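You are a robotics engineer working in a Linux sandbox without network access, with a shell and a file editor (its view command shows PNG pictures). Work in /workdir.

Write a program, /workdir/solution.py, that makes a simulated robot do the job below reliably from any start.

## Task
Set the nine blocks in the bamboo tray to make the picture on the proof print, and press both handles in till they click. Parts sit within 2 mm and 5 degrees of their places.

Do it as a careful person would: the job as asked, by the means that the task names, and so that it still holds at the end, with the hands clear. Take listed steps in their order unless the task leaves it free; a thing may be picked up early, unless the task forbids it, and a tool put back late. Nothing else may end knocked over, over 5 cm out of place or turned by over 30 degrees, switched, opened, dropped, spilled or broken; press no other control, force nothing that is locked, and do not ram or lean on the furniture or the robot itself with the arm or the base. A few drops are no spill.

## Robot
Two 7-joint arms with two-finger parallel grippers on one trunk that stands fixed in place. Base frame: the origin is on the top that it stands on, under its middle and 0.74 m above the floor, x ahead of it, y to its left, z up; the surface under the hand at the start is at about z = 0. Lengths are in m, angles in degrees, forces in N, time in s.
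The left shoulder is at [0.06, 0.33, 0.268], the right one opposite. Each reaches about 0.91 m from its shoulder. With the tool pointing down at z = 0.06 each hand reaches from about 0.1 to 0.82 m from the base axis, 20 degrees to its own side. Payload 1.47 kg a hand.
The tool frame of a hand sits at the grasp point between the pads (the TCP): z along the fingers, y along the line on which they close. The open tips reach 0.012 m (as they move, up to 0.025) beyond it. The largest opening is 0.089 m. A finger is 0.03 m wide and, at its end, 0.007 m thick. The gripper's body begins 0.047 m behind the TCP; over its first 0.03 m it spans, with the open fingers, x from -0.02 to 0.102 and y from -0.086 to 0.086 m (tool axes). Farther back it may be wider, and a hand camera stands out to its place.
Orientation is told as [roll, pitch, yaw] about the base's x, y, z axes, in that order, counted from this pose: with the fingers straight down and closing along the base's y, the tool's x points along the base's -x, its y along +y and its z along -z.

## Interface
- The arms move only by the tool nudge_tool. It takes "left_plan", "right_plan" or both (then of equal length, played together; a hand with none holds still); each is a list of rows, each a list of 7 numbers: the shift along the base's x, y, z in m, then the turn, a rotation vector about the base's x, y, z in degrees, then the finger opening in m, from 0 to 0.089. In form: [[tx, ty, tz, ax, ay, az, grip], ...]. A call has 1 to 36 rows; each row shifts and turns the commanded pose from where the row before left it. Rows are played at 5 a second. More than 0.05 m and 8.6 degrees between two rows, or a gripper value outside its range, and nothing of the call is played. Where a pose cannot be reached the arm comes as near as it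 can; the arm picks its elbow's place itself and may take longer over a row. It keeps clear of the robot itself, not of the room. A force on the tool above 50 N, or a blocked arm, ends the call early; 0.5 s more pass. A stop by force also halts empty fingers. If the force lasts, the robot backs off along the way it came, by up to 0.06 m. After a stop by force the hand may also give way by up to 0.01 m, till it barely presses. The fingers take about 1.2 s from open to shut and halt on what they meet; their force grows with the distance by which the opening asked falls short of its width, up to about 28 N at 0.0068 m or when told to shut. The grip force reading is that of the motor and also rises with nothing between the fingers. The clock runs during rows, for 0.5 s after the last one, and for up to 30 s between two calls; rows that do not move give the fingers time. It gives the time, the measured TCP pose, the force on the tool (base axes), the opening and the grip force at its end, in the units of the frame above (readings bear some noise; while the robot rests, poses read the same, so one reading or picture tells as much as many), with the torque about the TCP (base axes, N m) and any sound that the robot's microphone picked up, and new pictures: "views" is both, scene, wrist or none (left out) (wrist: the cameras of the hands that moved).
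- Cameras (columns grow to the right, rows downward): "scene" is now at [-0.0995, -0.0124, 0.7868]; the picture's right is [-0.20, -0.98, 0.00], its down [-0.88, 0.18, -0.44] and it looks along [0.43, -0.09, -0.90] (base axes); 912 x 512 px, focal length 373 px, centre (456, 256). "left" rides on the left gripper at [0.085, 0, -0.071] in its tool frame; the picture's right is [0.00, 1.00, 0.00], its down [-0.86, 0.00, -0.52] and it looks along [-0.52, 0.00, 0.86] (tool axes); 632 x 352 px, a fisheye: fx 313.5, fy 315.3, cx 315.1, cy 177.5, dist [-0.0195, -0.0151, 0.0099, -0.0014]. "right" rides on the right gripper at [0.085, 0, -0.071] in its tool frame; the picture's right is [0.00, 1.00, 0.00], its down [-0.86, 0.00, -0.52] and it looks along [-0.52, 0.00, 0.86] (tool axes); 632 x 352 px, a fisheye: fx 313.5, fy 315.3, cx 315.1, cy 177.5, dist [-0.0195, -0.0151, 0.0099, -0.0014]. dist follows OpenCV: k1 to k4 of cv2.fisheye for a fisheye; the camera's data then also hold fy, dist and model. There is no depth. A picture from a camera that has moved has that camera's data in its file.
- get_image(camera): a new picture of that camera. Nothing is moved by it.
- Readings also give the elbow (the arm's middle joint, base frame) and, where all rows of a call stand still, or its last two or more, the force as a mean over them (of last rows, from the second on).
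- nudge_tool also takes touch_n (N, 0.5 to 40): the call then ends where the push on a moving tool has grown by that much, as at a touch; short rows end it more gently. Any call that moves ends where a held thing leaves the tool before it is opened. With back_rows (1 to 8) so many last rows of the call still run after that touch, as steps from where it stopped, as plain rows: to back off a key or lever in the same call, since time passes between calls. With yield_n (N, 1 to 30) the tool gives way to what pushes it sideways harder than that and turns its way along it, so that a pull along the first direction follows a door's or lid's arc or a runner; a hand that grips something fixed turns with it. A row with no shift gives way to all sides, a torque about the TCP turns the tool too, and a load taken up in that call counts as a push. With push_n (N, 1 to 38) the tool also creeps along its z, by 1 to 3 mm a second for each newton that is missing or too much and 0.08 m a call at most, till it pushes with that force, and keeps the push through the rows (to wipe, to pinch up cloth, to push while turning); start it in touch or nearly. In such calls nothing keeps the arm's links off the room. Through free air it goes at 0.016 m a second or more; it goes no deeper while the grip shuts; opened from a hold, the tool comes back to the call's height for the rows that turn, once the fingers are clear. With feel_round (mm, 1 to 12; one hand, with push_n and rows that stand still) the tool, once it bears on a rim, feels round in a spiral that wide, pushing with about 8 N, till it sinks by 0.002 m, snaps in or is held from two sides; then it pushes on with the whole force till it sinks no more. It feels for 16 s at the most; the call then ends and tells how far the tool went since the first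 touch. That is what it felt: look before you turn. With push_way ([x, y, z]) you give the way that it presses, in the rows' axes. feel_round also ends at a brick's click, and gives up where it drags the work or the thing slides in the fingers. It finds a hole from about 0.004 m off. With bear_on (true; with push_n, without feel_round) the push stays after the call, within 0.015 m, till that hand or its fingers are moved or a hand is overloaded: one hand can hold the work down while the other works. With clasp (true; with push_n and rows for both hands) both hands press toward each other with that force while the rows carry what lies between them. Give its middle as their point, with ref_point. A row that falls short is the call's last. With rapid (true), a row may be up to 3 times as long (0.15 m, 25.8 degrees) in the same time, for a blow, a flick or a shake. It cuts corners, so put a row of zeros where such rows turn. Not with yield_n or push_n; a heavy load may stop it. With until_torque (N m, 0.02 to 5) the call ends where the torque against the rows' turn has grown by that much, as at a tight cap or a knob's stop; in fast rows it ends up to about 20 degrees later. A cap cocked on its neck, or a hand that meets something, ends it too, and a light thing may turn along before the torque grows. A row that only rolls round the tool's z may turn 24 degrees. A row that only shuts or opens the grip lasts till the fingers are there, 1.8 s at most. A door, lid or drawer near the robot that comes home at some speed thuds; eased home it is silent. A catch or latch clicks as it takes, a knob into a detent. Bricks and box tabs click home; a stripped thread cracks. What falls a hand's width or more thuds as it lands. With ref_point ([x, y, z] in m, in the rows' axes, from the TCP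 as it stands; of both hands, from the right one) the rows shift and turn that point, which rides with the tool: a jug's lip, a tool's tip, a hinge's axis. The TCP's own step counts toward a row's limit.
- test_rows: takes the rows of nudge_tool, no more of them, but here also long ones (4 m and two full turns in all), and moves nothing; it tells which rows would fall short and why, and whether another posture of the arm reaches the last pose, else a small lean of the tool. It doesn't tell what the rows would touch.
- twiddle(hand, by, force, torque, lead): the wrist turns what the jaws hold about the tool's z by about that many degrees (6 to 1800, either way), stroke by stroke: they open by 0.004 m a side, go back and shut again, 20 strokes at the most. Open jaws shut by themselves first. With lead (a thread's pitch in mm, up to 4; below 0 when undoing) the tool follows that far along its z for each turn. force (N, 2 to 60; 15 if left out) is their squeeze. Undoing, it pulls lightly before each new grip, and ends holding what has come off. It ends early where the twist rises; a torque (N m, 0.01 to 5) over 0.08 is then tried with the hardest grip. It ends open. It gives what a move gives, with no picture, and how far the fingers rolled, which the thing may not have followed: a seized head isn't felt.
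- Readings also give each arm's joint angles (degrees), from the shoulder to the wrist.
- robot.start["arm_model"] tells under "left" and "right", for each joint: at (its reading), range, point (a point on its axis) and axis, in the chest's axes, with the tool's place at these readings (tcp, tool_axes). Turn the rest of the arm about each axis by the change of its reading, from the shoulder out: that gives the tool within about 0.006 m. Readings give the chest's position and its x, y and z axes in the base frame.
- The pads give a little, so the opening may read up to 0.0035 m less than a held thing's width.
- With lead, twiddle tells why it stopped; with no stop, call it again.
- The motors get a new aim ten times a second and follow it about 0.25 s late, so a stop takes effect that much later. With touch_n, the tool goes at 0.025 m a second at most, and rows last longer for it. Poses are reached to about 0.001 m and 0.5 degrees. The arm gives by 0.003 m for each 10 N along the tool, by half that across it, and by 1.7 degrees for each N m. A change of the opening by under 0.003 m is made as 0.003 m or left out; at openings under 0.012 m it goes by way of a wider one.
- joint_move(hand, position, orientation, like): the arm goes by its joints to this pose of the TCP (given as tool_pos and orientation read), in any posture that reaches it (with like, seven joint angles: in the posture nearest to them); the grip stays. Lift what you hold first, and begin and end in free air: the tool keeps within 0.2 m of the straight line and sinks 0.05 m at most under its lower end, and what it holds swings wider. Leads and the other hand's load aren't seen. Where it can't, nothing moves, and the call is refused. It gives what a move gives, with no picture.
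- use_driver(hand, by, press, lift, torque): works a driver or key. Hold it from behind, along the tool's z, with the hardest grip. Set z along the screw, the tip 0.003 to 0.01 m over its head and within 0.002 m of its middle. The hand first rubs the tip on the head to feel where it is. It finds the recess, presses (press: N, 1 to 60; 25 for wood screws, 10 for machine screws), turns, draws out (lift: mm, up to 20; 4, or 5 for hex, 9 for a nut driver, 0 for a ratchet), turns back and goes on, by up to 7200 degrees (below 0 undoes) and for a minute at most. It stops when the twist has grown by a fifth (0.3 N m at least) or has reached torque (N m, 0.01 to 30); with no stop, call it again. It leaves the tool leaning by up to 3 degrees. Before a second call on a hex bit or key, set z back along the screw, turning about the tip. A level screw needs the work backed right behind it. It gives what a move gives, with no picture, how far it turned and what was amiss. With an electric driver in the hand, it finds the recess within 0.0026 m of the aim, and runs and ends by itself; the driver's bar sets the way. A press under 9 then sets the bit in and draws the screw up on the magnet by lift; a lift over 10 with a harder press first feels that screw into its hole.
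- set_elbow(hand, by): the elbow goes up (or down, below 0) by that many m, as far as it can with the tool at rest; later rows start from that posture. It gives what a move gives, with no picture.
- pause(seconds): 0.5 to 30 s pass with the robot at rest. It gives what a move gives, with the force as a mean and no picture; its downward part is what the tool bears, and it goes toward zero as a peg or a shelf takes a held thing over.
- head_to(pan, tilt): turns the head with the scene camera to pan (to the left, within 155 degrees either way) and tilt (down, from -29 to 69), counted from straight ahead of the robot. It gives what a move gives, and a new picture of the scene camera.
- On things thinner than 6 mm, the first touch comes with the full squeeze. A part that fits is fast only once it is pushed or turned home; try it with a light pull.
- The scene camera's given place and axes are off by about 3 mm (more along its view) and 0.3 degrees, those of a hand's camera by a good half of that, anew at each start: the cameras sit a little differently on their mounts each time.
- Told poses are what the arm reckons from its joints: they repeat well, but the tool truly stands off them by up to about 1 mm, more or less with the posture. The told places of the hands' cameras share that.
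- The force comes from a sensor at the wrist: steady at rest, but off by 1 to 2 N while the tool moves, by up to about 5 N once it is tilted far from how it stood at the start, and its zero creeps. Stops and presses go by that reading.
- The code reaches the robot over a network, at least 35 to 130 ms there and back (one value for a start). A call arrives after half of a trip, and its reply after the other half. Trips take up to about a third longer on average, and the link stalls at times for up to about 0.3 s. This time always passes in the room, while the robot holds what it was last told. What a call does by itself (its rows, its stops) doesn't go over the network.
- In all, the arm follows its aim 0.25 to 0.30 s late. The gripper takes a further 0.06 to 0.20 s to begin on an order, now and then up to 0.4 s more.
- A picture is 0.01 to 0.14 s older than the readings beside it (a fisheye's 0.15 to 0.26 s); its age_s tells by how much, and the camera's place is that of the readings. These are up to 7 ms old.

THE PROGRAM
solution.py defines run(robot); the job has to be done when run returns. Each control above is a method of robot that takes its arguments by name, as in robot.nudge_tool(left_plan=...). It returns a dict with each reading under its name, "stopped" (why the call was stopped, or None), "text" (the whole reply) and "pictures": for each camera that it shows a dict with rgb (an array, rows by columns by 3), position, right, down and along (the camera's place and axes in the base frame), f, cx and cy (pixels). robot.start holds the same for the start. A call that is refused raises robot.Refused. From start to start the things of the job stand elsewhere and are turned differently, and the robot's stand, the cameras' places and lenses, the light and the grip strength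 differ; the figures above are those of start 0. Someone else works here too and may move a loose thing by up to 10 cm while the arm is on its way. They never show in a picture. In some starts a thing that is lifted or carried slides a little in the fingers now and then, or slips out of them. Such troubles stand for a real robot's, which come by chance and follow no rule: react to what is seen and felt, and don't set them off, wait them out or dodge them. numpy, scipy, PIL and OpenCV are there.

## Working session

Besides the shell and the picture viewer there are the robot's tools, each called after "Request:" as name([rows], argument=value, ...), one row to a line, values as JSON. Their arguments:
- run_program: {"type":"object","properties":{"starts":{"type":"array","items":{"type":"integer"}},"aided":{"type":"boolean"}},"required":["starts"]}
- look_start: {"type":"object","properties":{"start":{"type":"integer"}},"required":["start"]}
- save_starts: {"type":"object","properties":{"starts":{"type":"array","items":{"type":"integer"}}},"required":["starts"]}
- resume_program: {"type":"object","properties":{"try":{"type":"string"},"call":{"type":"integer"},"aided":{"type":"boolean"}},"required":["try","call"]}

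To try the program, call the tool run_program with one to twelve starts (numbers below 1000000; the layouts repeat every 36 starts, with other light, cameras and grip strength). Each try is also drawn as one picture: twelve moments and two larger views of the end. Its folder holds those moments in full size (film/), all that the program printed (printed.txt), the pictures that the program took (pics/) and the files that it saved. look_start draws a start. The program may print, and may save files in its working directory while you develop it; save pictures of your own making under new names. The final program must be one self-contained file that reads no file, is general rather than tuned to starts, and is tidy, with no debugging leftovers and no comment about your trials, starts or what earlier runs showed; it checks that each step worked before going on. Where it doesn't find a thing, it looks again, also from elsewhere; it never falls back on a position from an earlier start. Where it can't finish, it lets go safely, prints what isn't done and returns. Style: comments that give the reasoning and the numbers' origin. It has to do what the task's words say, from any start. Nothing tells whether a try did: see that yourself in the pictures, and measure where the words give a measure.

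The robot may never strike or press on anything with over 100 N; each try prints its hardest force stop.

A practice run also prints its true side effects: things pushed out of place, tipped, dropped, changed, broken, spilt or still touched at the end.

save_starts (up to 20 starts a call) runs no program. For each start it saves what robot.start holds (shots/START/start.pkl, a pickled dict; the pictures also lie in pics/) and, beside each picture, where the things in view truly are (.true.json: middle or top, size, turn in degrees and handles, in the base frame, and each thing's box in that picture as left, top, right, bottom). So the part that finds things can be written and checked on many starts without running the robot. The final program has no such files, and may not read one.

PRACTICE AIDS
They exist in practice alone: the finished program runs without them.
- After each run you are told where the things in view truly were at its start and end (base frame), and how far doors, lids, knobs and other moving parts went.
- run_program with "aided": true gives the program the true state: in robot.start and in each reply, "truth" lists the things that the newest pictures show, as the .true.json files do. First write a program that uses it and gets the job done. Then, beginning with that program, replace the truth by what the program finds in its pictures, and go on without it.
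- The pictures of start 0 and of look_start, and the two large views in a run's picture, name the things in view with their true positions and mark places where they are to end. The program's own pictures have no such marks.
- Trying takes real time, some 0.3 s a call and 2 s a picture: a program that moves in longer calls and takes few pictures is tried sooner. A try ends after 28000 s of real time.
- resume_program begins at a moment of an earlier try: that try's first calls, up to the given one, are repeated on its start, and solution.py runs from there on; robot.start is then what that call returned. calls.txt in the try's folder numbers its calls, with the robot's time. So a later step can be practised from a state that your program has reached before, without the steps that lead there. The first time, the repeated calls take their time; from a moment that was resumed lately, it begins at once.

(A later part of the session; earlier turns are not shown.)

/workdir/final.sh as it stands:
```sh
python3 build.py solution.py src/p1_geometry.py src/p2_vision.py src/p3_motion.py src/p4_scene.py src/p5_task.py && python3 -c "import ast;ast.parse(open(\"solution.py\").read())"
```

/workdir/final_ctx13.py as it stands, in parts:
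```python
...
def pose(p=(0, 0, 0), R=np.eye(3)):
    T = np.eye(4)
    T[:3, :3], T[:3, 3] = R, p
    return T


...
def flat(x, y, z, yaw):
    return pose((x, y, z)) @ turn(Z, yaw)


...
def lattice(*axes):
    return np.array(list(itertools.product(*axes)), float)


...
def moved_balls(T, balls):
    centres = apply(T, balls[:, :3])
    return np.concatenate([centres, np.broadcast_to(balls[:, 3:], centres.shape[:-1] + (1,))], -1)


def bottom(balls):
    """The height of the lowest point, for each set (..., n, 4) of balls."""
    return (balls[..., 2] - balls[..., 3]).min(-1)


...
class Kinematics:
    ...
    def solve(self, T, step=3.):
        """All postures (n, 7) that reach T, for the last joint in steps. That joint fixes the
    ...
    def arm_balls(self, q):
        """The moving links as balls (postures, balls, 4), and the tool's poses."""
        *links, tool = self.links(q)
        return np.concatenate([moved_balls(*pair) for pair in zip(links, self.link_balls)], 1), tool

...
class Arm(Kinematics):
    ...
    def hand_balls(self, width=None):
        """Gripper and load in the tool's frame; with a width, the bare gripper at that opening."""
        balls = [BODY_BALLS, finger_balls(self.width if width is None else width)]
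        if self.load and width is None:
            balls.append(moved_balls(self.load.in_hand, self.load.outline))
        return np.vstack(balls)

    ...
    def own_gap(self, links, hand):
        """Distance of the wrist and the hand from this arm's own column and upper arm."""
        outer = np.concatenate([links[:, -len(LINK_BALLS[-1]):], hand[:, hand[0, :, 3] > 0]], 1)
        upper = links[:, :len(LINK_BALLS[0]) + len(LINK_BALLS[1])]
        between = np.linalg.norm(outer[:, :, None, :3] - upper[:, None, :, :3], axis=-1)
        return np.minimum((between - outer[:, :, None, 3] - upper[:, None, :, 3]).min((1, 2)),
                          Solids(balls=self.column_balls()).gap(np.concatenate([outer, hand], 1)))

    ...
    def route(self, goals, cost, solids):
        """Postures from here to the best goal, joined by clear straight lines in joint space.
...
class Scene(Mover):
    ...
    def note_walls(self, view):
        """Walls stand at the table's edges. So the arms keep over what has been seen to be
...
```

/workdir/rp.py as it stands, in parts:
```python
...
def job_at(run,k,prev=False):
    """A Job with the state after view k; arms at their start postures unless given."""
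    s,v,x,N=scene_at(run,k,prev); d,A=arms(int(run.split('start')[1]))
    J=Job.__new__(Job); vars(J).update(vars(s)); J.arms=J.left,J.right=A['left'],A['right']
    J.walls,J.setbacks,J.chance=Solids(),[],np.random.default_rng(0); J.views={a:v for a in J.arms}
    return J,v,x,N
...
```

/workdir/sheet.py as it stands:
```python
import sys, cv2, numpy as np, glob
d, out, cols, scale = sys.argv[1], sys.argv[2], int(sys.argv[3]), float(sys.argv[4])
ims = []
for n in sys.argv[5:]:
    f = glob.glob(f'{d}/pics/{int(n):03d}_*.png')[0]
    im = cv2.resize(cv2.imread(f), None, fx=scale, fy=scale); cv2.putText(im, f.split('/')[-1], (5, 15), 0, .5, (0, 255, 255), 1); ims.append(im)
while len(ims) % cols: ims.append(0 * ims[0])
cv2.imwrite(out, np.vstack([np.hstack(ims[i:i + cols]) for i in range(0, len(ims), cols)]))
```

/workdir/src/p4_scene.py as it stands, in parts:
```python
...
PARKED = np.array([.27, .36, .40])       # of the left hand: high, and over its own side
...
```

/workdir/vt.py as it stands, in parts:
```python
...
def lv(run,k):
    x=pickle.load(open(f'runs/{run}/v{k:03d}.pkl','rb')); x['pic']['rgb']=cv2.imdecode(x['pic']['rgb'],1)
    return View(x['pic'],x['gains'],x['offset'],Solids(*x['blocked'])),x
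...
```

```bash
cd /workdir; sh final.sh; cat rp.py | head -70; grep -n "links_gap\|room_and_fall" src/*
```

```text
from vt import *
exec(compile(open('/workdir/src/p4_scene.py').read(),'p4','exec'))
def scene_at(run,k,prev=True):
    """A Scene with the state before view k (poses from view k-1, seats and loads from k)."""
    v,x=lv(run,k); p=pickle.load(open(f'/workdir/runs/{run}/v{max(k-1,0):03d}.pkl','rb')) if prev else x
    s=Scene.__new__(Scene); s.print,s.tray,s.board=Print(),make_tray(),make_board(); s.handles=[Handle(1),Handle(2)]; s.back=Back()
    s.tiles=get_tiles(run)
    names=dict(zip(['print','tray','board']+COL+['handle 1','handle 2','back'],s.things))
    for n,t in names.items():
        if n in x['things']:
            t.pose,t.missing,t.in_hand,t.seat=x['things'][n]
            if t.in_hand is None and t.seat is None and n in p['things'] and p['things'][n][0] is not None and p['things'][n][2] is None: t.pose,t.missing=p['things'][n][:2]
    s.tray.fill([t for t in s.things if t.seat is not None])
    return s,v,x,names
_T={}
def get_tiles(run):
    if run not in _T:
        for k in range(2,12):
            v,x=lv(run,k+1)
            if 'pink' in x['things']: break
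        v,x=lv(run,k); _T[run]=(v,x['things']['print'][0])
    return {(i//3,i%3):b for i,b in enumerate(tiles_from(*_T[run]))}
def tr(x,name):
    return [t for t in x['truth'] or [] if t['name']==name]
exec(compile(open('/workdir/src/p5_task.py').read(),'p5','exec'))
def job_at(run,k,prev=False):
    """A Job with the state after view k; arms at their start postures unless given."""
    s,v,x,N=scene_at(run,k,prev); d,A=arms(int(run.split('start')[1]))
    J=Job.__new__(Job); vars(J).update(vars(s)); J.arms=J.left,J.right=A['left'],A['right']
    J.walls,J.setbacks,J.chance=Solids(),[],np.random.default_rng(0); J.views={a:v for a in J.arms}
    return J,v,x,N
def ps(T): return '(%.4f %.4f %.4f y%.1f t%.1f)' % (*T[:3, 3], np.degrees(np.arctan2(T[1, 0], T[0, 0])), tilt(T[:3, 2]))
src/p3_motion.py:90:    def links_gap(self, links, hand, solids):
src/p3_motion.py:109:        gap = self.links_gap(self.arm_balls(q)[0], hands, solids)
src/p3_motion.py:132:    def room_and_fall(self, q, solids):
src/p3_motion.py:137:        gap = np.minimum(self.links_gap(links, hand, solids), solids.gap(hand))
src/p3_motion.py:148:        room, fall = self.room_and_fall(nodes, solids)
src/p3_motion.py:166:                room_on_line, fall_on_line = self.room_and_fall(line, solids)
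```

View /workdir/runs/052_start195/film.png

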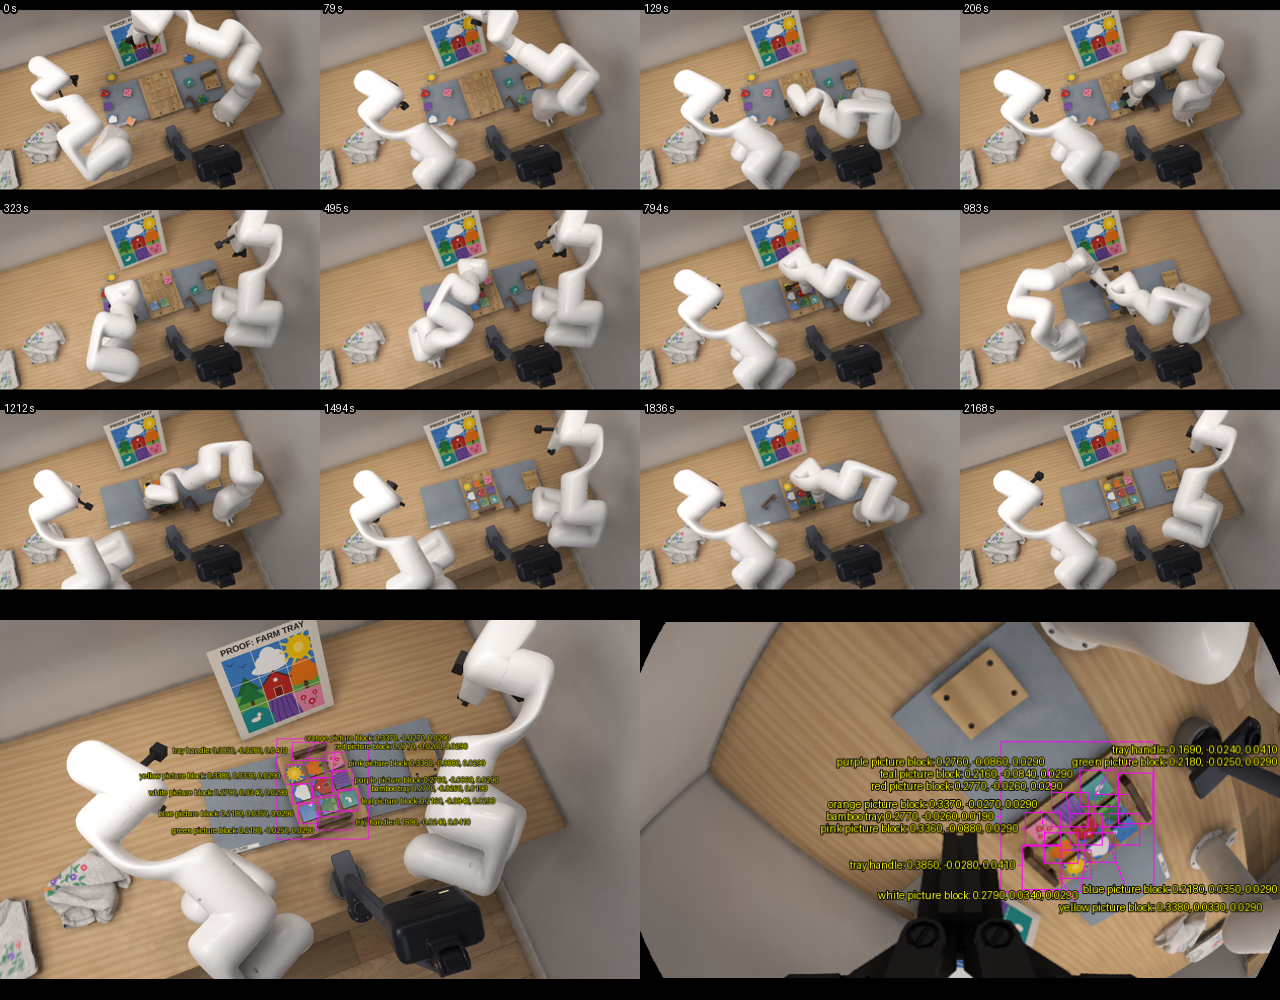

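```bash
cd /workdir; python3 - <<'EOF'
import glob,os
for run in ('052_start195','052_start190'):
    imgs=[l.split() for l in open(f'runs/{run}/calls.txt') if 'get_image' in l]
    pics=sorted([os.path.basename(f) for f in glob.glob(f'runs/{run}/pics/*.png') if not os.path.basename(f).startswith('000')],key=lambda s:int(s.split('_')[0]))
    print(run,len(imgs),len(pics))
    print(' '.join(f"{p.split('_')[0]}{p.split('_')[1][0]}@{float(i[1]):.0f}" for p,i in zip(pics,imgs) if float(i[1])>(780 if '195' in run else 0)))
EOF
cat > t_route.py <<'EOF'
from rp import *
J,v,x,N=job_at('053_start194',14)
J.table=lattice((0,.5),(-.56,.56))
for k in range(14):
    vv,_=lv('053_start194',k)
    if vv.eye[2]>.25: J.note_walls(vv)
a=J.right
J.left.q=J.left.solve(flat(*PARKED,0)@pose(R=DOWN),4)[0]; J.left.tool=J.left.links(J.left.q)[-1][0]
room=J.room(a)
for q in ([86.5,-55.8,-34.5,173.0,-26.0,73.7,23.4],[104.5,-25.0,-55.2,166.2,-65.0,28.2,61.2],[148.8,-41.0,-71.5,154.2,143.1,-60.9,-125.2]):
    links,tool=a.arm_balls(np.array([q])); hand=moved_balls(tool,a.hand_balls())
    print('links-solids %.3f walls %.3f own %.3f links-over %.3f hand-solids %.3f hand-over %.3f'%(room.gap(links)[0],J.walls.gap(links)[0],a.own_gap(links,hand)[0],bottom(links)[0]-.068,room.gap(hand)[0],bottom(hand)[0]-.068))
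a.q=np.array([86.5,-55.8,-34.5,173.0,-26.0,73.7,23.4]); a.tool=a.aim=a.links(a.q)[-1][0]; a.width=.06
goal=np.array([[148.8,-41.0,-71.5,154.2,143.1,-60.9,-125.2]])
import time; t=time.time()
r=a.route(goal,np.zeros(1),room); print(np.round(r),time.time()-t)
line=np.vstack([np.linspace(p,q,40) for p,q in zip(r,r[1:])]); links,tool=a.arm_balls(line)
print('lowest hand point on route %.3f'%bottom(moved_balls(tool,a.hand_balls())).min())
EOF
OMP_NUM_THREADS=1 python3 t_route.py
```

```text
052_start195 141 141
570r@832 573r@835 578r@842 583r@850 586r@853 595r@866 604l@880 606r@882 615l@891 617r@892 629r@913 632r@917 642r@938 645r@942 652r@952 655r@955 664r@967 674l@981 677r@983 700l@1026 703l@1030 713l@1052 716l@1057 727r@1080 730r@1085 741r@1113 744r@1118 754r@1145 758r@1148 768r@1177 771r@1182 777r@1192 780r@1196 833r@1299 885r@1410 888r@1414 893r@1423 902l@1448 905l@1451 914l@1474 917l@1477 929r@1501 932r@1504 942r@1536 945r@1539 955r@1572 959r@1576 970r@1610 973r@1613 981r@1633 984r@1639 996l@1671 999l@1674 1005r@1684 1012r@1710 1015r@1714 1028l@1735 1043r@1768 1094r@1867 1148l@1975 1151l@1978 1163r@2001 1175r@2021 1187l@2039 1189r@2041 1212l@2073
052_start190 165 165
008r@20 012r@25 017r@32 021r@43 025r@48 029r@53 034l@65 038l@72 042l@77 049r@89 053r@92 065r@107 073r@116 081r@123 092r@134 099r@143 102r@146 111r@158 119r@166 129r@176 140r@194 143r@197 154r@214 162r@222 172r@233 182l@251 186l@254 198l@272 205l@281 215l@292 222l@300 225l@305 234l@318 241l@326 248l@332 258l@342 266l@354 269l@356 274l@361 278l@366 282l@370 286l@373 293l@382 300l@392 303l@395 312l@410 320l@419 329l@429 336l@438 339l@441 348l@455 356l@463 365l@474 371l@483 375l@486 383l@497 390l@505 400l@516 407l@526 410l@529 415l@536 420l@541 423l@544 428l@551 431l@554 439l@566 443l@570 448l@575 452l@580 455l@583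 460l@588 464l@593 468l@598 473l@602 476l@605 481l@610 485l@614 488l@617 493l@622 496l@625 502l@635 506l@640 510l@647 513l@650 518l@658 522l@665 526l@668 531l@677 535l@683 538l@686 547l@701 552l@706 556l@712 560l@716 564l@721 568l@728 572l@732 576l@737 581l@741 584l@744 590l@753 594l@761 602r@777 605r@780 614r@794 617r@796 622r@803 625r@806 633r@819 638r@822 642r@826 646r@832 650r@836 653r@838 658r@845 662r@849 666r@853 670r@856 674r@860 683l@875 688l@883 691l@886 702l@909 707l@915 711l@920 714l@923 719l@932 723l@940 728l@951 737r@966 741r@972 744r@975 754r@994 757r@996 762r@1003 766r@1009 770r@1012 779r@1026 786l@1039 790l@1046 793l@1049 798l@1059 804l@1067 807l@1070 816l@1085 823l@1094 832l@1104 836l@1110 839l@1114 892r@1216 895r@1220 907l@1243 919l@1261 931r@1284 933l@1286 941r@1295 943l@1296 962r@1324 968r@1338 971r@1341 993l@1391 1009l@1417 1018r@1431 1020l@1432 1042r@1462
links-solids -0.075 walls -0.075 own 0.056 links-over 0.150 hand-solids 0.093 hand-over 0.025
links-solids 0.046 walls 0.046 own 0.124 links-over 0.120 hand-solids 0.047 hand-over -0.021
links-solids 0.074 walls 0.074 own 0.057 links-over 0.150 hand-solids 0.094 hand-over 0.026
[[  86.  -56.  -34.  173.  -26.   74.   23.]
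 [ 149.  -41.  -72.  154.  143.  -61. -125.]] 0.018608570098876953
lowest hand point on route 0.062
```

```bash
cd /workdir; python3 sheet.py runs/052_start195 tmp/s195.png 4 0.62 677 700 703 713 716 727 730 741 744 768 777 780 885 888 893 902 929 932 981 984 996 1005 1012 1028;  python3 sheet.py runs/052_start190 tmp/s190.png 4 0.62 248 258 266 269 274 278 371 375 407 410 415 420 423 428 431 439 443 448 452 455 506 510 513 518
```

```text
(no output)
```

View /workdir/tmp/s195.png

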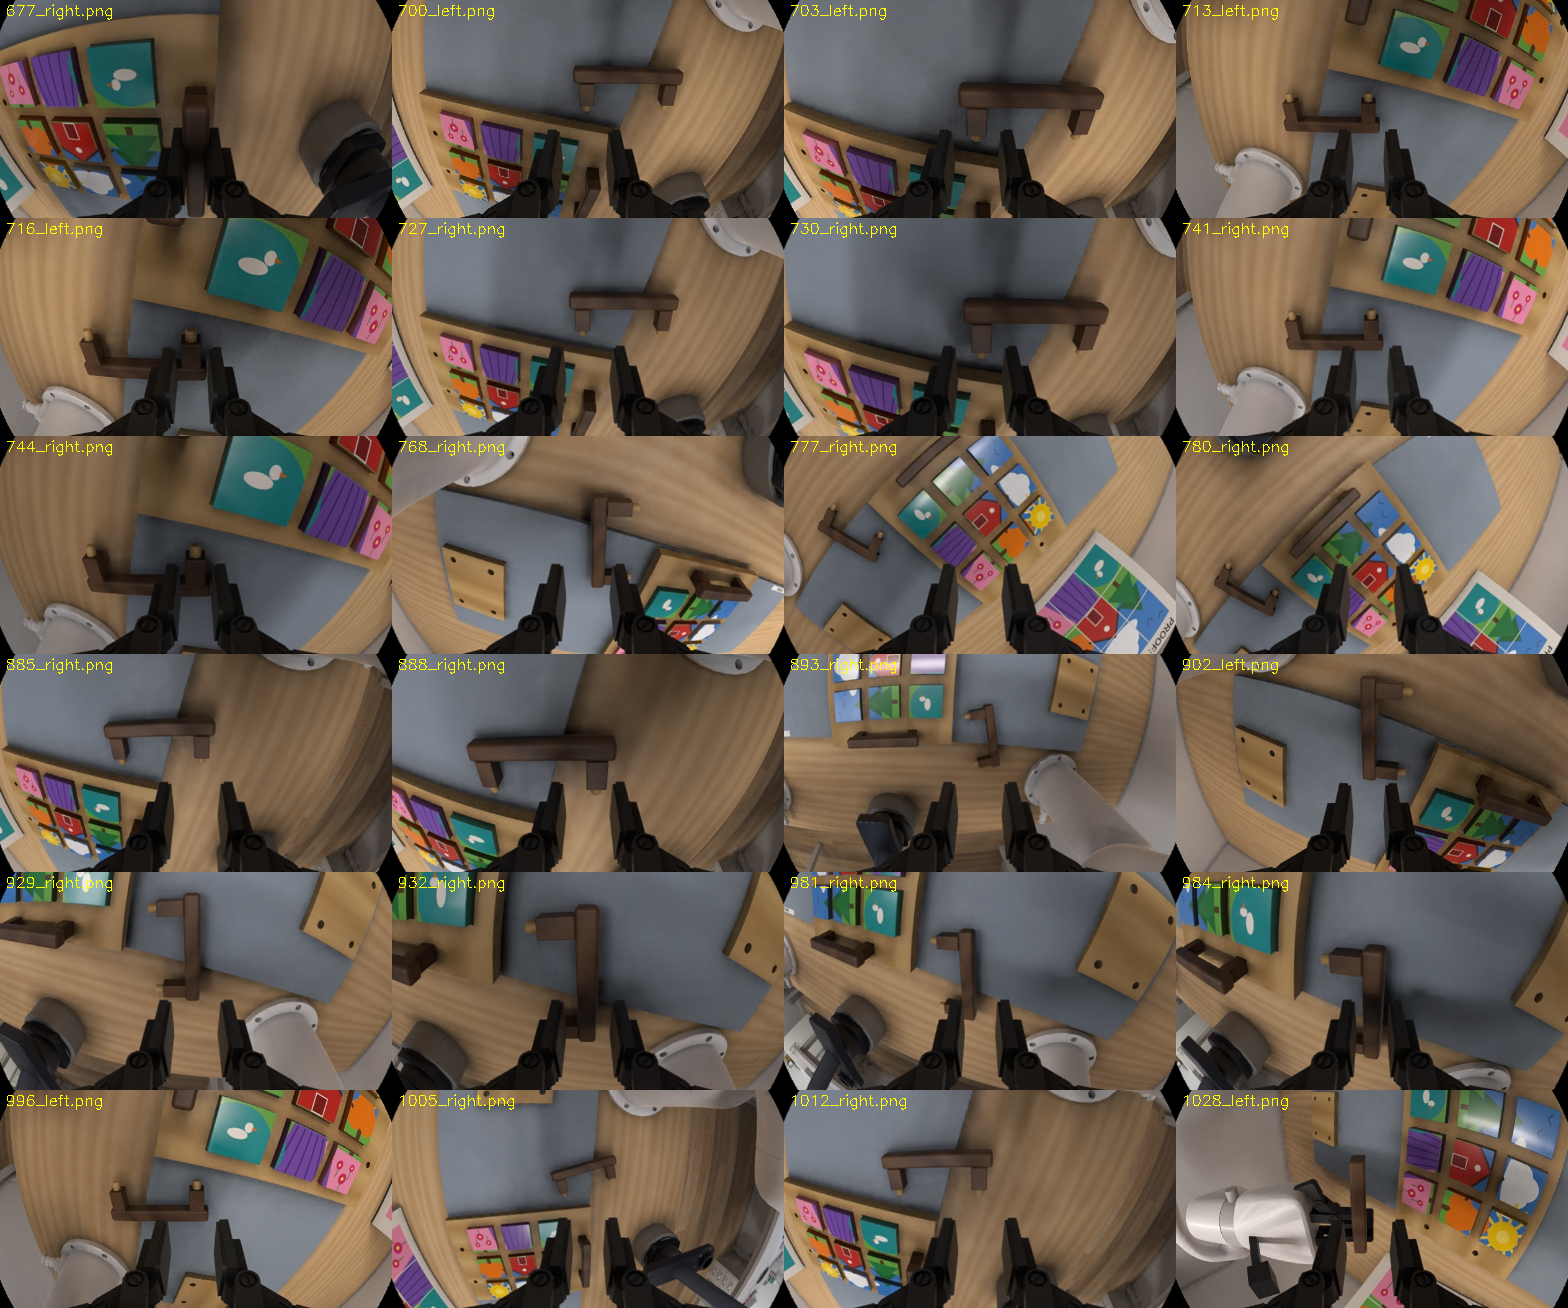

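View /workdir/tmp/s190.png

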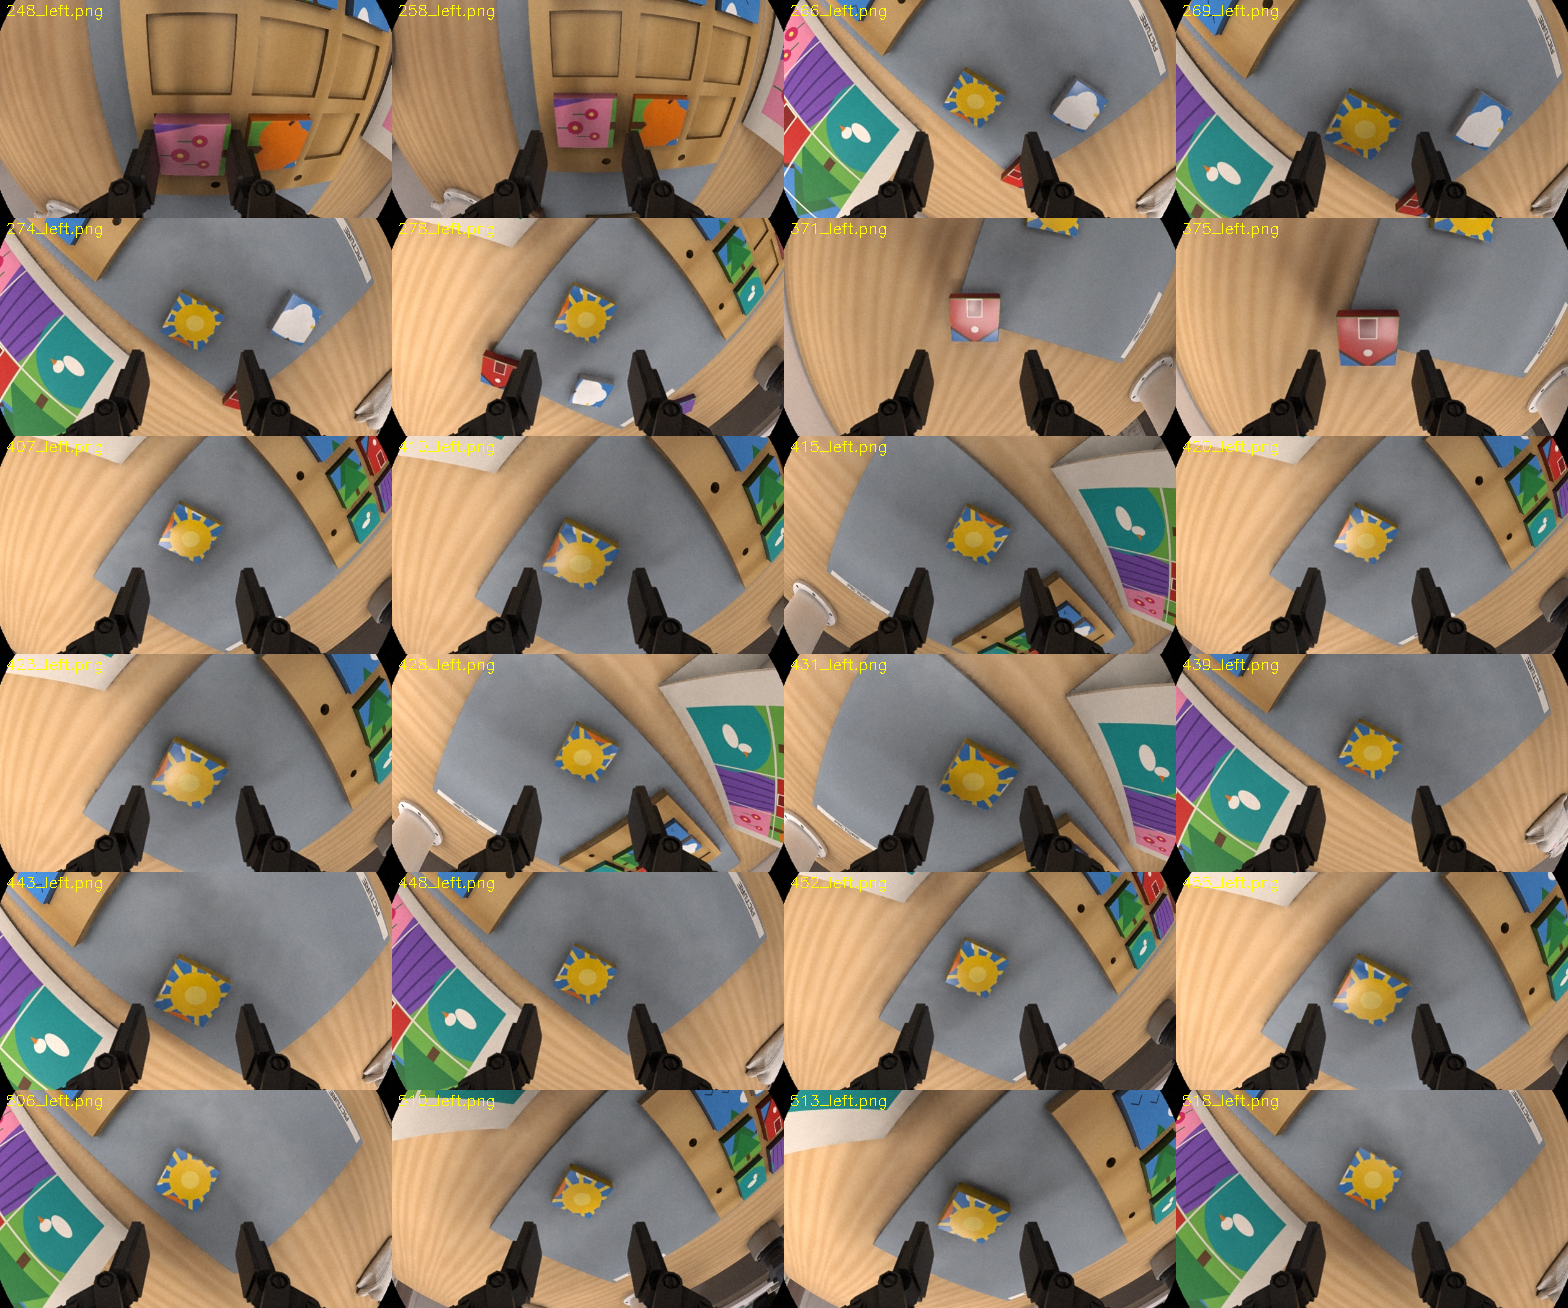

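```bash
cd /workdir; cat vt.py; sed -n 60,345p src/p2_vision.py
```

```text
import pickle,time,glob,numpy as np,cv2,sys
np.set_printoptions(precision=3,suppress=True,linewidth=200)
for p in('p1_geometry','p2_vision','p3_motion'): exec(compile(open(f'/workdir/src/{p}.py').read(),p,'exec'))
from survey2 import truth
from mont import mont
_spread=Arm.spread_postures; Arm.spread_postures=lambda s,*a:np.zeros((0,7))
def arms(s):
    d=pickle.load(open(f'shots/{s%36}/start.pkl','rb')); return d,{k:Arm(k,d) for k in('left','right')}
def mkview(pic,last,A,side,gains=(1,1,1),err=(0,0,0)):
    for a in A.values(): a.read(last)
    o=A['left' if side=='right' else 'right']; a=A[side]
    own=Solids(moved_boxes(a.tool,[(T,h+.002) for T,h in finger_boxes(a.width)]),moved_balls(a.tool,finger_balls(a.width)[finger_balls(a.width)[:,3]>0]))
    return View(pic,gains,err,own+o.solids()+MAST+Solids(balls=np.vstack([x.column_balls() for x in A.values()]+[a.arm_balls(a.q)[0][0][:13]])))
def draw(view,items,scale=2,others=Solids()):
    im=cv2.resize(np.uint8(np.clip(view.rgb[...,::-1],0,255)),None,fx=scale,fy=scale,interpolation=cv2.INTER_CUBIC)
    for th,T in items:
        ch,_=th.visible(T,view,others); P,_,_=th.sightlines(T,view,ch)
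        for u in (view.project(P)+.5)*scale-.5: cv2.circle(im,(int(u[0]*16),int(u[1]*16)),12,(0,255,0),-1,cv2.LINE_AA,4)
    return im
def best(th,guesses,view,others=Solids(),sup=None,reach=.005):
    r=[th.check(T,view,others,sup,reach) for T in guesses]
    return max(r,key=lambda x:x[1]) if r else (None,0,0)
def true_print(th):
    p=th['proof print']; return flat(*p['centre'][:2],0,p['yaw'])@pose((.003,-.0965+.0695,.124))@turn(X,60)
def dd(A,B): return np.round(difference(A,B)*[1e3,1e3,1e3,57.3,57.3,57.3],1)
def tiles_from(view,T,n=48):
    return [Block(r,c,view.sample(apply(T,face_points(n,TILE/2)+[(c-1)*TILE,(1-r)*TILE,0]))) for r in range(3) for c in range(3)]
COL='blue white yellow green red orange teal purple pink'.split()
def loadrun(run):
    s=int(run.split('start')[1]); d,A=arms(s); V=[]
    for f in sorted(glob.glob(run+'/v*.pkl')):
        x=pickle.load(open(f,'rb')); V.append((f.split('/')[-1][:-4],mkview(x['pic'],x['last'],A,x['side'],white_balance(d['pictures'][x['side']]['rgb']))))
    return s,V

def true_sup(th):
    t=th['picture work board']; B=flat(*t['centre'][:2],HOLDER_TOP,t['yaw'])@pose((.29,0,0)); t=th['bamboo tray']; G=flat(*t['centre'][:2],TRAY_TOP,t['yaw'])
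    return Solids([(pose((0,0,-.5)),np.array([2,2,.5])),(B@pose((-.29,0,BOARD[2]-HOLDER_TOP)),BOARD-[.003,.003,0]),(B@pose((0,0,-.005)),HOLDER-[.003,.026,0]),(G@pose((0,0,-.012)),TRAY-[.003,.003,0])])
def load1(s,n):
    d,A=arms(s); x=pickle.load(open(f'runs/009_start{s}/{n}.pkl','rb')); return mkview(x['pic'],x['last'],A,x['side'],white_balance(d['pictures'][x['side']]['rgb']))
def lv(run,k):
    x=pickle.load(open(f'runs/{run}/v{k:03d}.pkl','rb')); x['pic']['rgb']=cv2.imdecode(x['pic']['rgb'],1)
    return View(x['pic'],x['gains'],x['offset'],Solids(*x['blocked'])),x
def mkthing(n):
    return {'print':Print,'tray':make_tray,'board':make_board}[n]() if n in('print','tray','board') else Back() if n=='back' else Handle(1) if 'handle' in n else Block(*divmod(COL.index(n),3),np.ones((48,48,3)))
def showv(run,k,scale=1,names=None):
    v,x=lv(run,k); it=[(mkthing(n),t[0]) for n,t in x['things'].items() if t[0] is not None and not t[1] and (names is None or n in names)]
    im=draw(v,it,scale); cv2.putText(im,f'{run} {k}',(60,14),0,.45,(0,255,255),1); return im
        self.blocked = blocked
        self.focal = np.float32([picture['f'], picture['fy']])
        # OpenCV counts from a pixel's middle, the camera's data from its corner.
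        self.centre = np.float32([picture['cx'], picture['cy']]) - .5
        self.bend = np.float32([*picture['dist'][::-1], 1])

    @property
    def eye(self):
        return self.pose[:3, 3]

    def changed(self, **attributes):
        view = copy.copy(self)
        vars(view).pop('handles_alone', None)
        vars(view).update(attributes)
        return view

    def handles_alone(self):
        """This view with red brown black and all else white; shadows don't show in it. The
        nearer it is, the more of the grain can be blurred away."""
        calm = blurred(self.rgb, np.clip(.21 / self.eye[2], .7, 1.4))
        return self.changed(rgb=np.dstack([255 * (1 - blurred(brownness(calm), .8))] * 3))

    def project(self, points):
        """Column and row of each point, by the model of cv2.fisheye."""
        c = np.float32((points - self.eye) @ self.pose[:3, :3])
        radius = np.hypot(c[..., 0], c[..., 1]) + np.float32(1e-9)
        angle = np.arctan2(radius, c[..., 2])
        stretch = angle * np.polyval(self.bend, np.minimum(angle, 1.5) ** 2) / radius
        return self.centre + self.focal * stretch[..., None] * c[..., :2]

    def frames(self, points):
        """Which points lie in the picture, whose corners outside the image circle are black."""
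        uv, size = self.project(points), np.array(self.rgb.shape[1::-1])
        return ((uv > 3) & (uv < size - 4)).all(-1) & (
            np.linalg.norm(uv - self.centre, axis=-1) < size[0] / 2 - 6)

    def sees(self, points, others=Solids()):
        return self.frames(points) & ~(self.blocked + others).hide(self.eye, points)

    def sample(self, points, image=None):
        """The image's values at points (rows, columns, 3)."""
        image = self.rgb if image is None else image
        return cv2.remap(image, self.project(points), None, cv2.INTER_LINEAR)

    def pixel(self, points):
        """The size of a pixel, in m, at the distance of the points."""
        return np.linalg.norm(points - self.eye, axis=-1) / self.focal[0]

    def blur(self, point):
        """The length of a pixel on a level face at that point."""
        return self.pixel(point) / max(unit(self.eye - point)[2], .1)

    def at_height(self, point, z):
        """The point at height z that is seen in line with the given one."""
        return self.eye + (point - self.eye) * (z - self.eye[2]) / (point[2] - self.eye[2])


class TopView:
    """A view redrawn on a level plane: rows run along y, columns along x."""

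    def __init__(self, view, z, others):
        reach = np.clip(2.2 * view.eye[2], .35, .5)         # beyond that the view is too slanted
        steps = np.arange(-reach, reach, CELL)
        self.points = np.dstack([*np.meshgrid(view.eye[0] + steps, view.eye[1] + steps),
                                 np.full((len(steps),) * 2, z)])
        coarse = self.points[2::4, 2::4]
        seen = view.sees(coarse.reshape(-1, 3), others).reshape(coarse.shape[:2])
        seen &= np.linalg.norm(coarse[..., :2] - view.eye[:2], axis=-1) < reach
        seen = cv2.resize(np.uint8(seen), (len(steps),) * 2, interpolation=cv2.INTER_NEAREST)
        x, y, w, h = cv2.boundingRect(seen) if seen.any() else (0, 0, 8, 8)
        self.points, self.seen = self.points[y:y + h, x:x + w], seen[y:y + h, x:x + w]
        smooth = blurred(view.rgb, .4 * CELL * view.focal[0] / view.eye[2])
        self.rgb = view.sample(self.points, smooth)

    def relative_light(self):
        """Brightness as a share of what is usual within some 6 cm."""
        light = self.rgb.mean(-1)
        usual = np.median(light[self.seen > 0]) if self.seen.any() else 1
        light = np.where(self.seen, light, usual)
        return light / cv2.medianBlur(np.uint8(np.clip(light, 1, 255)), 61)

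    def edge_field(self):
        """Edges as vectors of twice their angle, so that their sign doesn't matter. Their
        length levels off for steps over a tenth, which wood grain doesn't reach."""
        gy, gx = np.gradient(np.log(self.rgb + 8), axis=(0, 1))
        field = np.dstack([(gx ** 2 - gy ** 2).sum(-1), (2 * gx * gy).sum(-1)])
        return blurred(field / ((gx ** 2 + gy ** 2).sum(-1, keepdims=True) + .06 ** 2), 1.2)

    def peaks(self, feature, stencil, yaws, count, spacing):
        """The level poses at which a stencil matches a feature image best, with their scores.
        stencil(yaw) gives a square image."""
        inner = cv2.erode(self.seen, np.ones((3, 3)))
        feature = np.float32(np.atleast_3d(feature) * inner[..., None])
        feature = cv2.copyMakeBorder(feature, *[len(stencil(0)) // 2] * 4, cv2.BORDER_CONSTANT)
        scores = np.array([cv2.matchTemplate(feature, np.float32(stencil(yaw)), cv2.TM_CCORR)
                           for yaw in yaws])
        best, which = scores.max(0), scores.argmax(0)
        found = []
        for _ in range(count):
            _, score, _, (column, row) = cv2.minMaxLoc(best)
            found.append((score, flat(*self.points[row, column], yaws[which[row, column]])))
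            cv2.circle(best, (column, row), int(spacing / CELL), 0, -1)
        return found


def stencil_points(reach, yaw):
    """The cells of a square stencil, in the frame of a thing that is turned by yaw."""
    steps = np.arange(-int(reach / CELL), int(reach / CELL) + 1) * CELL
    x, y = np.meshgrid(steps, steps)
    return apply(turn(Z, -yaw), np.dstack([x, y, 0 * x]))


def contrast_stencil(inside, around):
    return inside / inside.sum() - around / around.sum()


# ------------------------------------------------------------------------------------------
# Things, and how their edges are fitted to pictures
# ------------------------------------------------------------------------------------------
SIDES = X, Y, -X, -Y


def marks(points, facing, across, step=(0, 0, 0), beyond=(0, 0, 0)):
    """Points on edges, as (n, 5, 3): the point; the normal of its face; the way across the edge
    within that face; the colour step that way (zero if not known); and the normal of the face
    beyond, where the edge is a box's."""
    return np.stack(np.broadcast_arrays(points, facing, across, step, beyond), 1).astype(float)


def along_edge(middle, way, half, spacing):
    """Points along an edge, short of its ends, where other edges would disturb them."""
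    half -= min(.003, half / 3)
    return middle + np.linspace(-half, half, int(2 * half / spacing) + 2)[:, None] * way


def level_edge(middle, across, half, spacing):
    return along_edge(middle, np.cross(across, Z), half, spacing)


def box_marks(middle, half, spacing, step=(0, 0, 0)):
    found = []
    for facing, across in itertools.product(np.vstack([np.eye(3), -np.eye(3)]), repeat=2):
        way = np.cross(facing, across)
        if way.any():
            points = along_edge(middle + (facing + across) * half, way, np.abs(way) @ half, spacing)
            found.append(marks(points, facing, across, step, across))
    return np.vstack(found)


def hole_marks(x):
    outward = np.array([apply(turn(Z, angle), X) for angle in range(0, 360, 30)])
    return np.vstack([marks(middle + HOLE_R * outward, Z, outward, BRIGHTER)
                      for middle in lattice((-x, x), (-HOLE_Y, HOLE_Y), [0])])


class Thing:
    """boxes and marks are in the thing's own frame; pose is None until it is found. Each kind
    has guesses, which searches a view for it, and check, which fits one pose and returns it
    with its quality (0 to 1) and the share of the thing that is in sight."""
    rounding = 0.            # the radius of its edges
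    heart = np.zeros(3)      # the middle of its bulk
    sure, kept = .65, .6     # the quality that counts as a find, and as seen again where it was

    def __init__(self, name, boxes, edge_marks):
        self.name, self.boxes, self.marks = name, boxes, edge_marks
        self.pose = self.seen_in = self.in_hand = None
        self.seat = None             # its pose in the tray's frame, once it sits there
        self.missing = True          # not yet found, or not where it was last seen
        self.blur = np.inf           # that of the view which the pose is from
        self.outline = dots(np.vstack([
            apply(at, lattice(*(np.linspace(-h, h, min(int(h / .005), 10) + 2) for h in half)))
            for at, half in boxes]))

    def solids(self, grown=0., T=None):
        return Solids(moved_boxes(self.pose if T is None else T,
                                  [(at, half + grown) for at, half in self.boxes]))

    def settled(self, T, view, supports, most=None):
        """One picture gives distance less well than direction: so slide the thing along the
        line of sight to the lowest place that its supports allow. That is by 14 pixels' worth
        at most, about what an error of 2 pixels in a block's width makes in its distance."""
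        most = most or 14 * view.pixel(T[:3, 3])
        poses = np.array([pose(view.at_height(T[:3, 3], z), T[:3, :3])
                          for z in T[2, 3] + np.arange(-most, most, .0005)])
        lowest = np.argmax(supports.headroom(apply(poses, self.outline[:, :3])) > -.0003)
        return poses[lowest] if lowest else T

    def showing(self, T, eye):
        """The marks that face the eye. Where a box shows the face beyond as a mere sliver,
        its two edges can't be told apart, and only the outer one is kept."""
        to_eye = unit(apply(inv(T), eye) - self.marks[:, 0])
        facing, beyond = (self.marks[:, 1] * to_eye).sum(1), (self.marks[:, 4] * to_eye).sum(1)
        inner = np.where(beyond > 0, np.minimum(facing, beyond) > .25, facing > .15)
        return np.where(beyond < 0, facing > 0, inner)

    def sightlines(self, T, view, chosen):
        """The marks' points, and the directions across and along them as the view sees them."""
        points = apply(T, chosen[:, 0])
        facing, across = (chosen[:, k] @ T[:3, :3].T for k in (1, 2))
        way = np.cross(facing, across)
        side = unit(np.cross(points - view.eye, way))
        side *= np.sign((side * across).sum(1, keepdims=True))
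        return points + self.rounding * side, side, way

    def visible(self, T, view, others):
        """The marks that are in sight with 2 pixels to either side, and how many face the eye."""
        chosen = self.marks[self.showing(T, view.eye)]
        points, side, _ = self.sightlines(T, view, chosen)
        beside = 2 * side * view.pixel(points)[:, None]
        in_sight = view.sees(points + beside, others) & view.sees(points - beside, others)
        return chosen[in_sight], len(chosen)

    def edge_offsets(self, T, view, chosen, reach):
        """How many pixels off each mark the picture's edge lies, and how strong it is (its
        step per pixel as a share of the brightness). Near edges are favoured."""
        points, side, way = self.sightlines(T, view, chosen)
        pixel = view.pixel(points)[:, None, None]
        steps = np.arange(-reach - 2, reach + 3)
        across = points[:, None] + pixel * steps[:, None] * side[:, None]
        colours = sum(view.sample(across + k * pixel * way[:, None]) for k in (-1.5, 0, 1.5))
        change = (colours[:, 2:] - colours[:, :-2]) / 2 / (colours.mean((1, 2), keepdims=True) + 60)
        step = chosen[:, None, 3]
        strength = np.where(step.any(-1), (change * step).sum(-1), np.linalg.norm(change, axis=-1))
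        before, here, after = strength[:, :-2], strength[:, 1:-1], strength[:, 2:]
        crest = (here >= before) & (here > after) & (here > 0)
        best = np.argmax(crest * np.sqrt(np.abs(here)) * np.exp(-(steps[2:-2] / reach) ** 2), 1)
        each = np.arange(len(best))
        before, here, after, crest = (a[each, best] for a in (before, here, after, crest))
        offset = best - reach + (after - before) / (2 * np.maximum(2 * here - before - after, 1e-9))
        return np.where(crest, offset, 0), crest * here, points, side / pixel[:, 0]

    def fit(self, T, views, others, spread, reach=.005, axes=np.eye(3)):
        """Move T until the marks lie on the pictures' edges: least squares in which far edges
        count little, with a search that narrows from reach to 2 pixels. spread is how far T may
        be off, along (m) and about (degrees) the axes. Returns the pose, the share of the
        visible marks that found their edge, and the share of the marks that are visible."""
        start = T
        prior = np.kron(np.eye(2), axes).T / np.r_[spread[:3], np.radians(spread[3:])][:, None]
        for k, share in enumerate((1, 1, .7, .5, .35, .25, 0, 0, 0)):
            if k % 3 == 0:
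                chosen = [self.visible(T, view, others) for view in views]
                count = sum(len(found) for found, _ in chosen)
                if count < 12:
                    return start, 0., 0.
            rows, offsets, weights, scales = [], [], [], []
            for view, (found, _) in zip(views, chosen):
                if len(found):
                    pixel = np.median(view.pixel(apply(T, found[:, 0])))
                    pixels = int(np.clip(share * reach / pixel, 2, 16))
                    offset, strength, points, side = self.edge_offsets(T, view, found, pixels)
                    rows.append(np.c_[side, np.cross(points - T[:3, 3], side)])
                    offsets.append(offset)
                    weights.append(ramp(strength, .02, .08))
                    scales.append(np.full(len(found), .3 * pixels))
            J, offset, weight, scale = (np.concatenate(a) for a in (rows, offsets, weights, scales))
            x = np.zeros(6)
            for _ in range(3):
                w = weight / (1 + ((offset - J @ x) / scale) ** 2) ** 2 / (1 + scale ** 2)
                x = np.linalg.solve((J.T * w) @ J + prior.T @ prior,
                                    (J.T * w) @ offset + prior.T @ prior @ difference(T, start))
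            T = varied(T, x)
        found = ramp(weight, 0, .5) * np.exp(-((offset - J @ x) / 1.2) ** 2)
        return T, found.mean(), count / sum(facing for _, facing in chosen)

    def fit_held(self, T, views, others, tool, reach=.003):
        """Between the pads it can slide, and swing about the line on which they close."""
        return self.fit(T, views, others, (.005, .002, .002, .3, 5, .5), reach, tool[:3, :3])[:2]


def best_fit(fits):
    """Of (pose, quality, ...), the one with the highest quality."""
    return max(fits, key=lambda fit: fit[1])


def mount_error(view, tool):
    """How far a camera sits off its told place, in its own axes. The open fingers show it:
    they are at a known place, and their outline is black on anything else."""
    edges = [((-.0141, .0444, -.006), Z, .016, -Y, -X), ((0, .0444, .0111), X, .012, -Y, Z),
             ((.0146, .0522, .003), Z, .007, X, Y), ((.0146, .0530, -.017), Z, .009, X, Y)]
    one = np.vstack([marks(along_edge(np.array(middle), way, half, .001), facing, across, BRIGHTER)
                     for middle, way, half, facing, across in edges])
    mirror = np.array([[1, -1, 1]] * 3 + [[1, 1, 1]] * 2)
    fingers = Thing('fingers', finger_boxes(OPEN), np.vstack([one, one * mirror]))
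    outline = view.changed(rgb=np.minimum(view.rgb.max(-1, keepdims=True), 110).repeat(3, -1))
    T, support, _ = fingers.fit(tool, [outline], Solids(), (.003, .003, .003, .01, .01, .01), .006)
```

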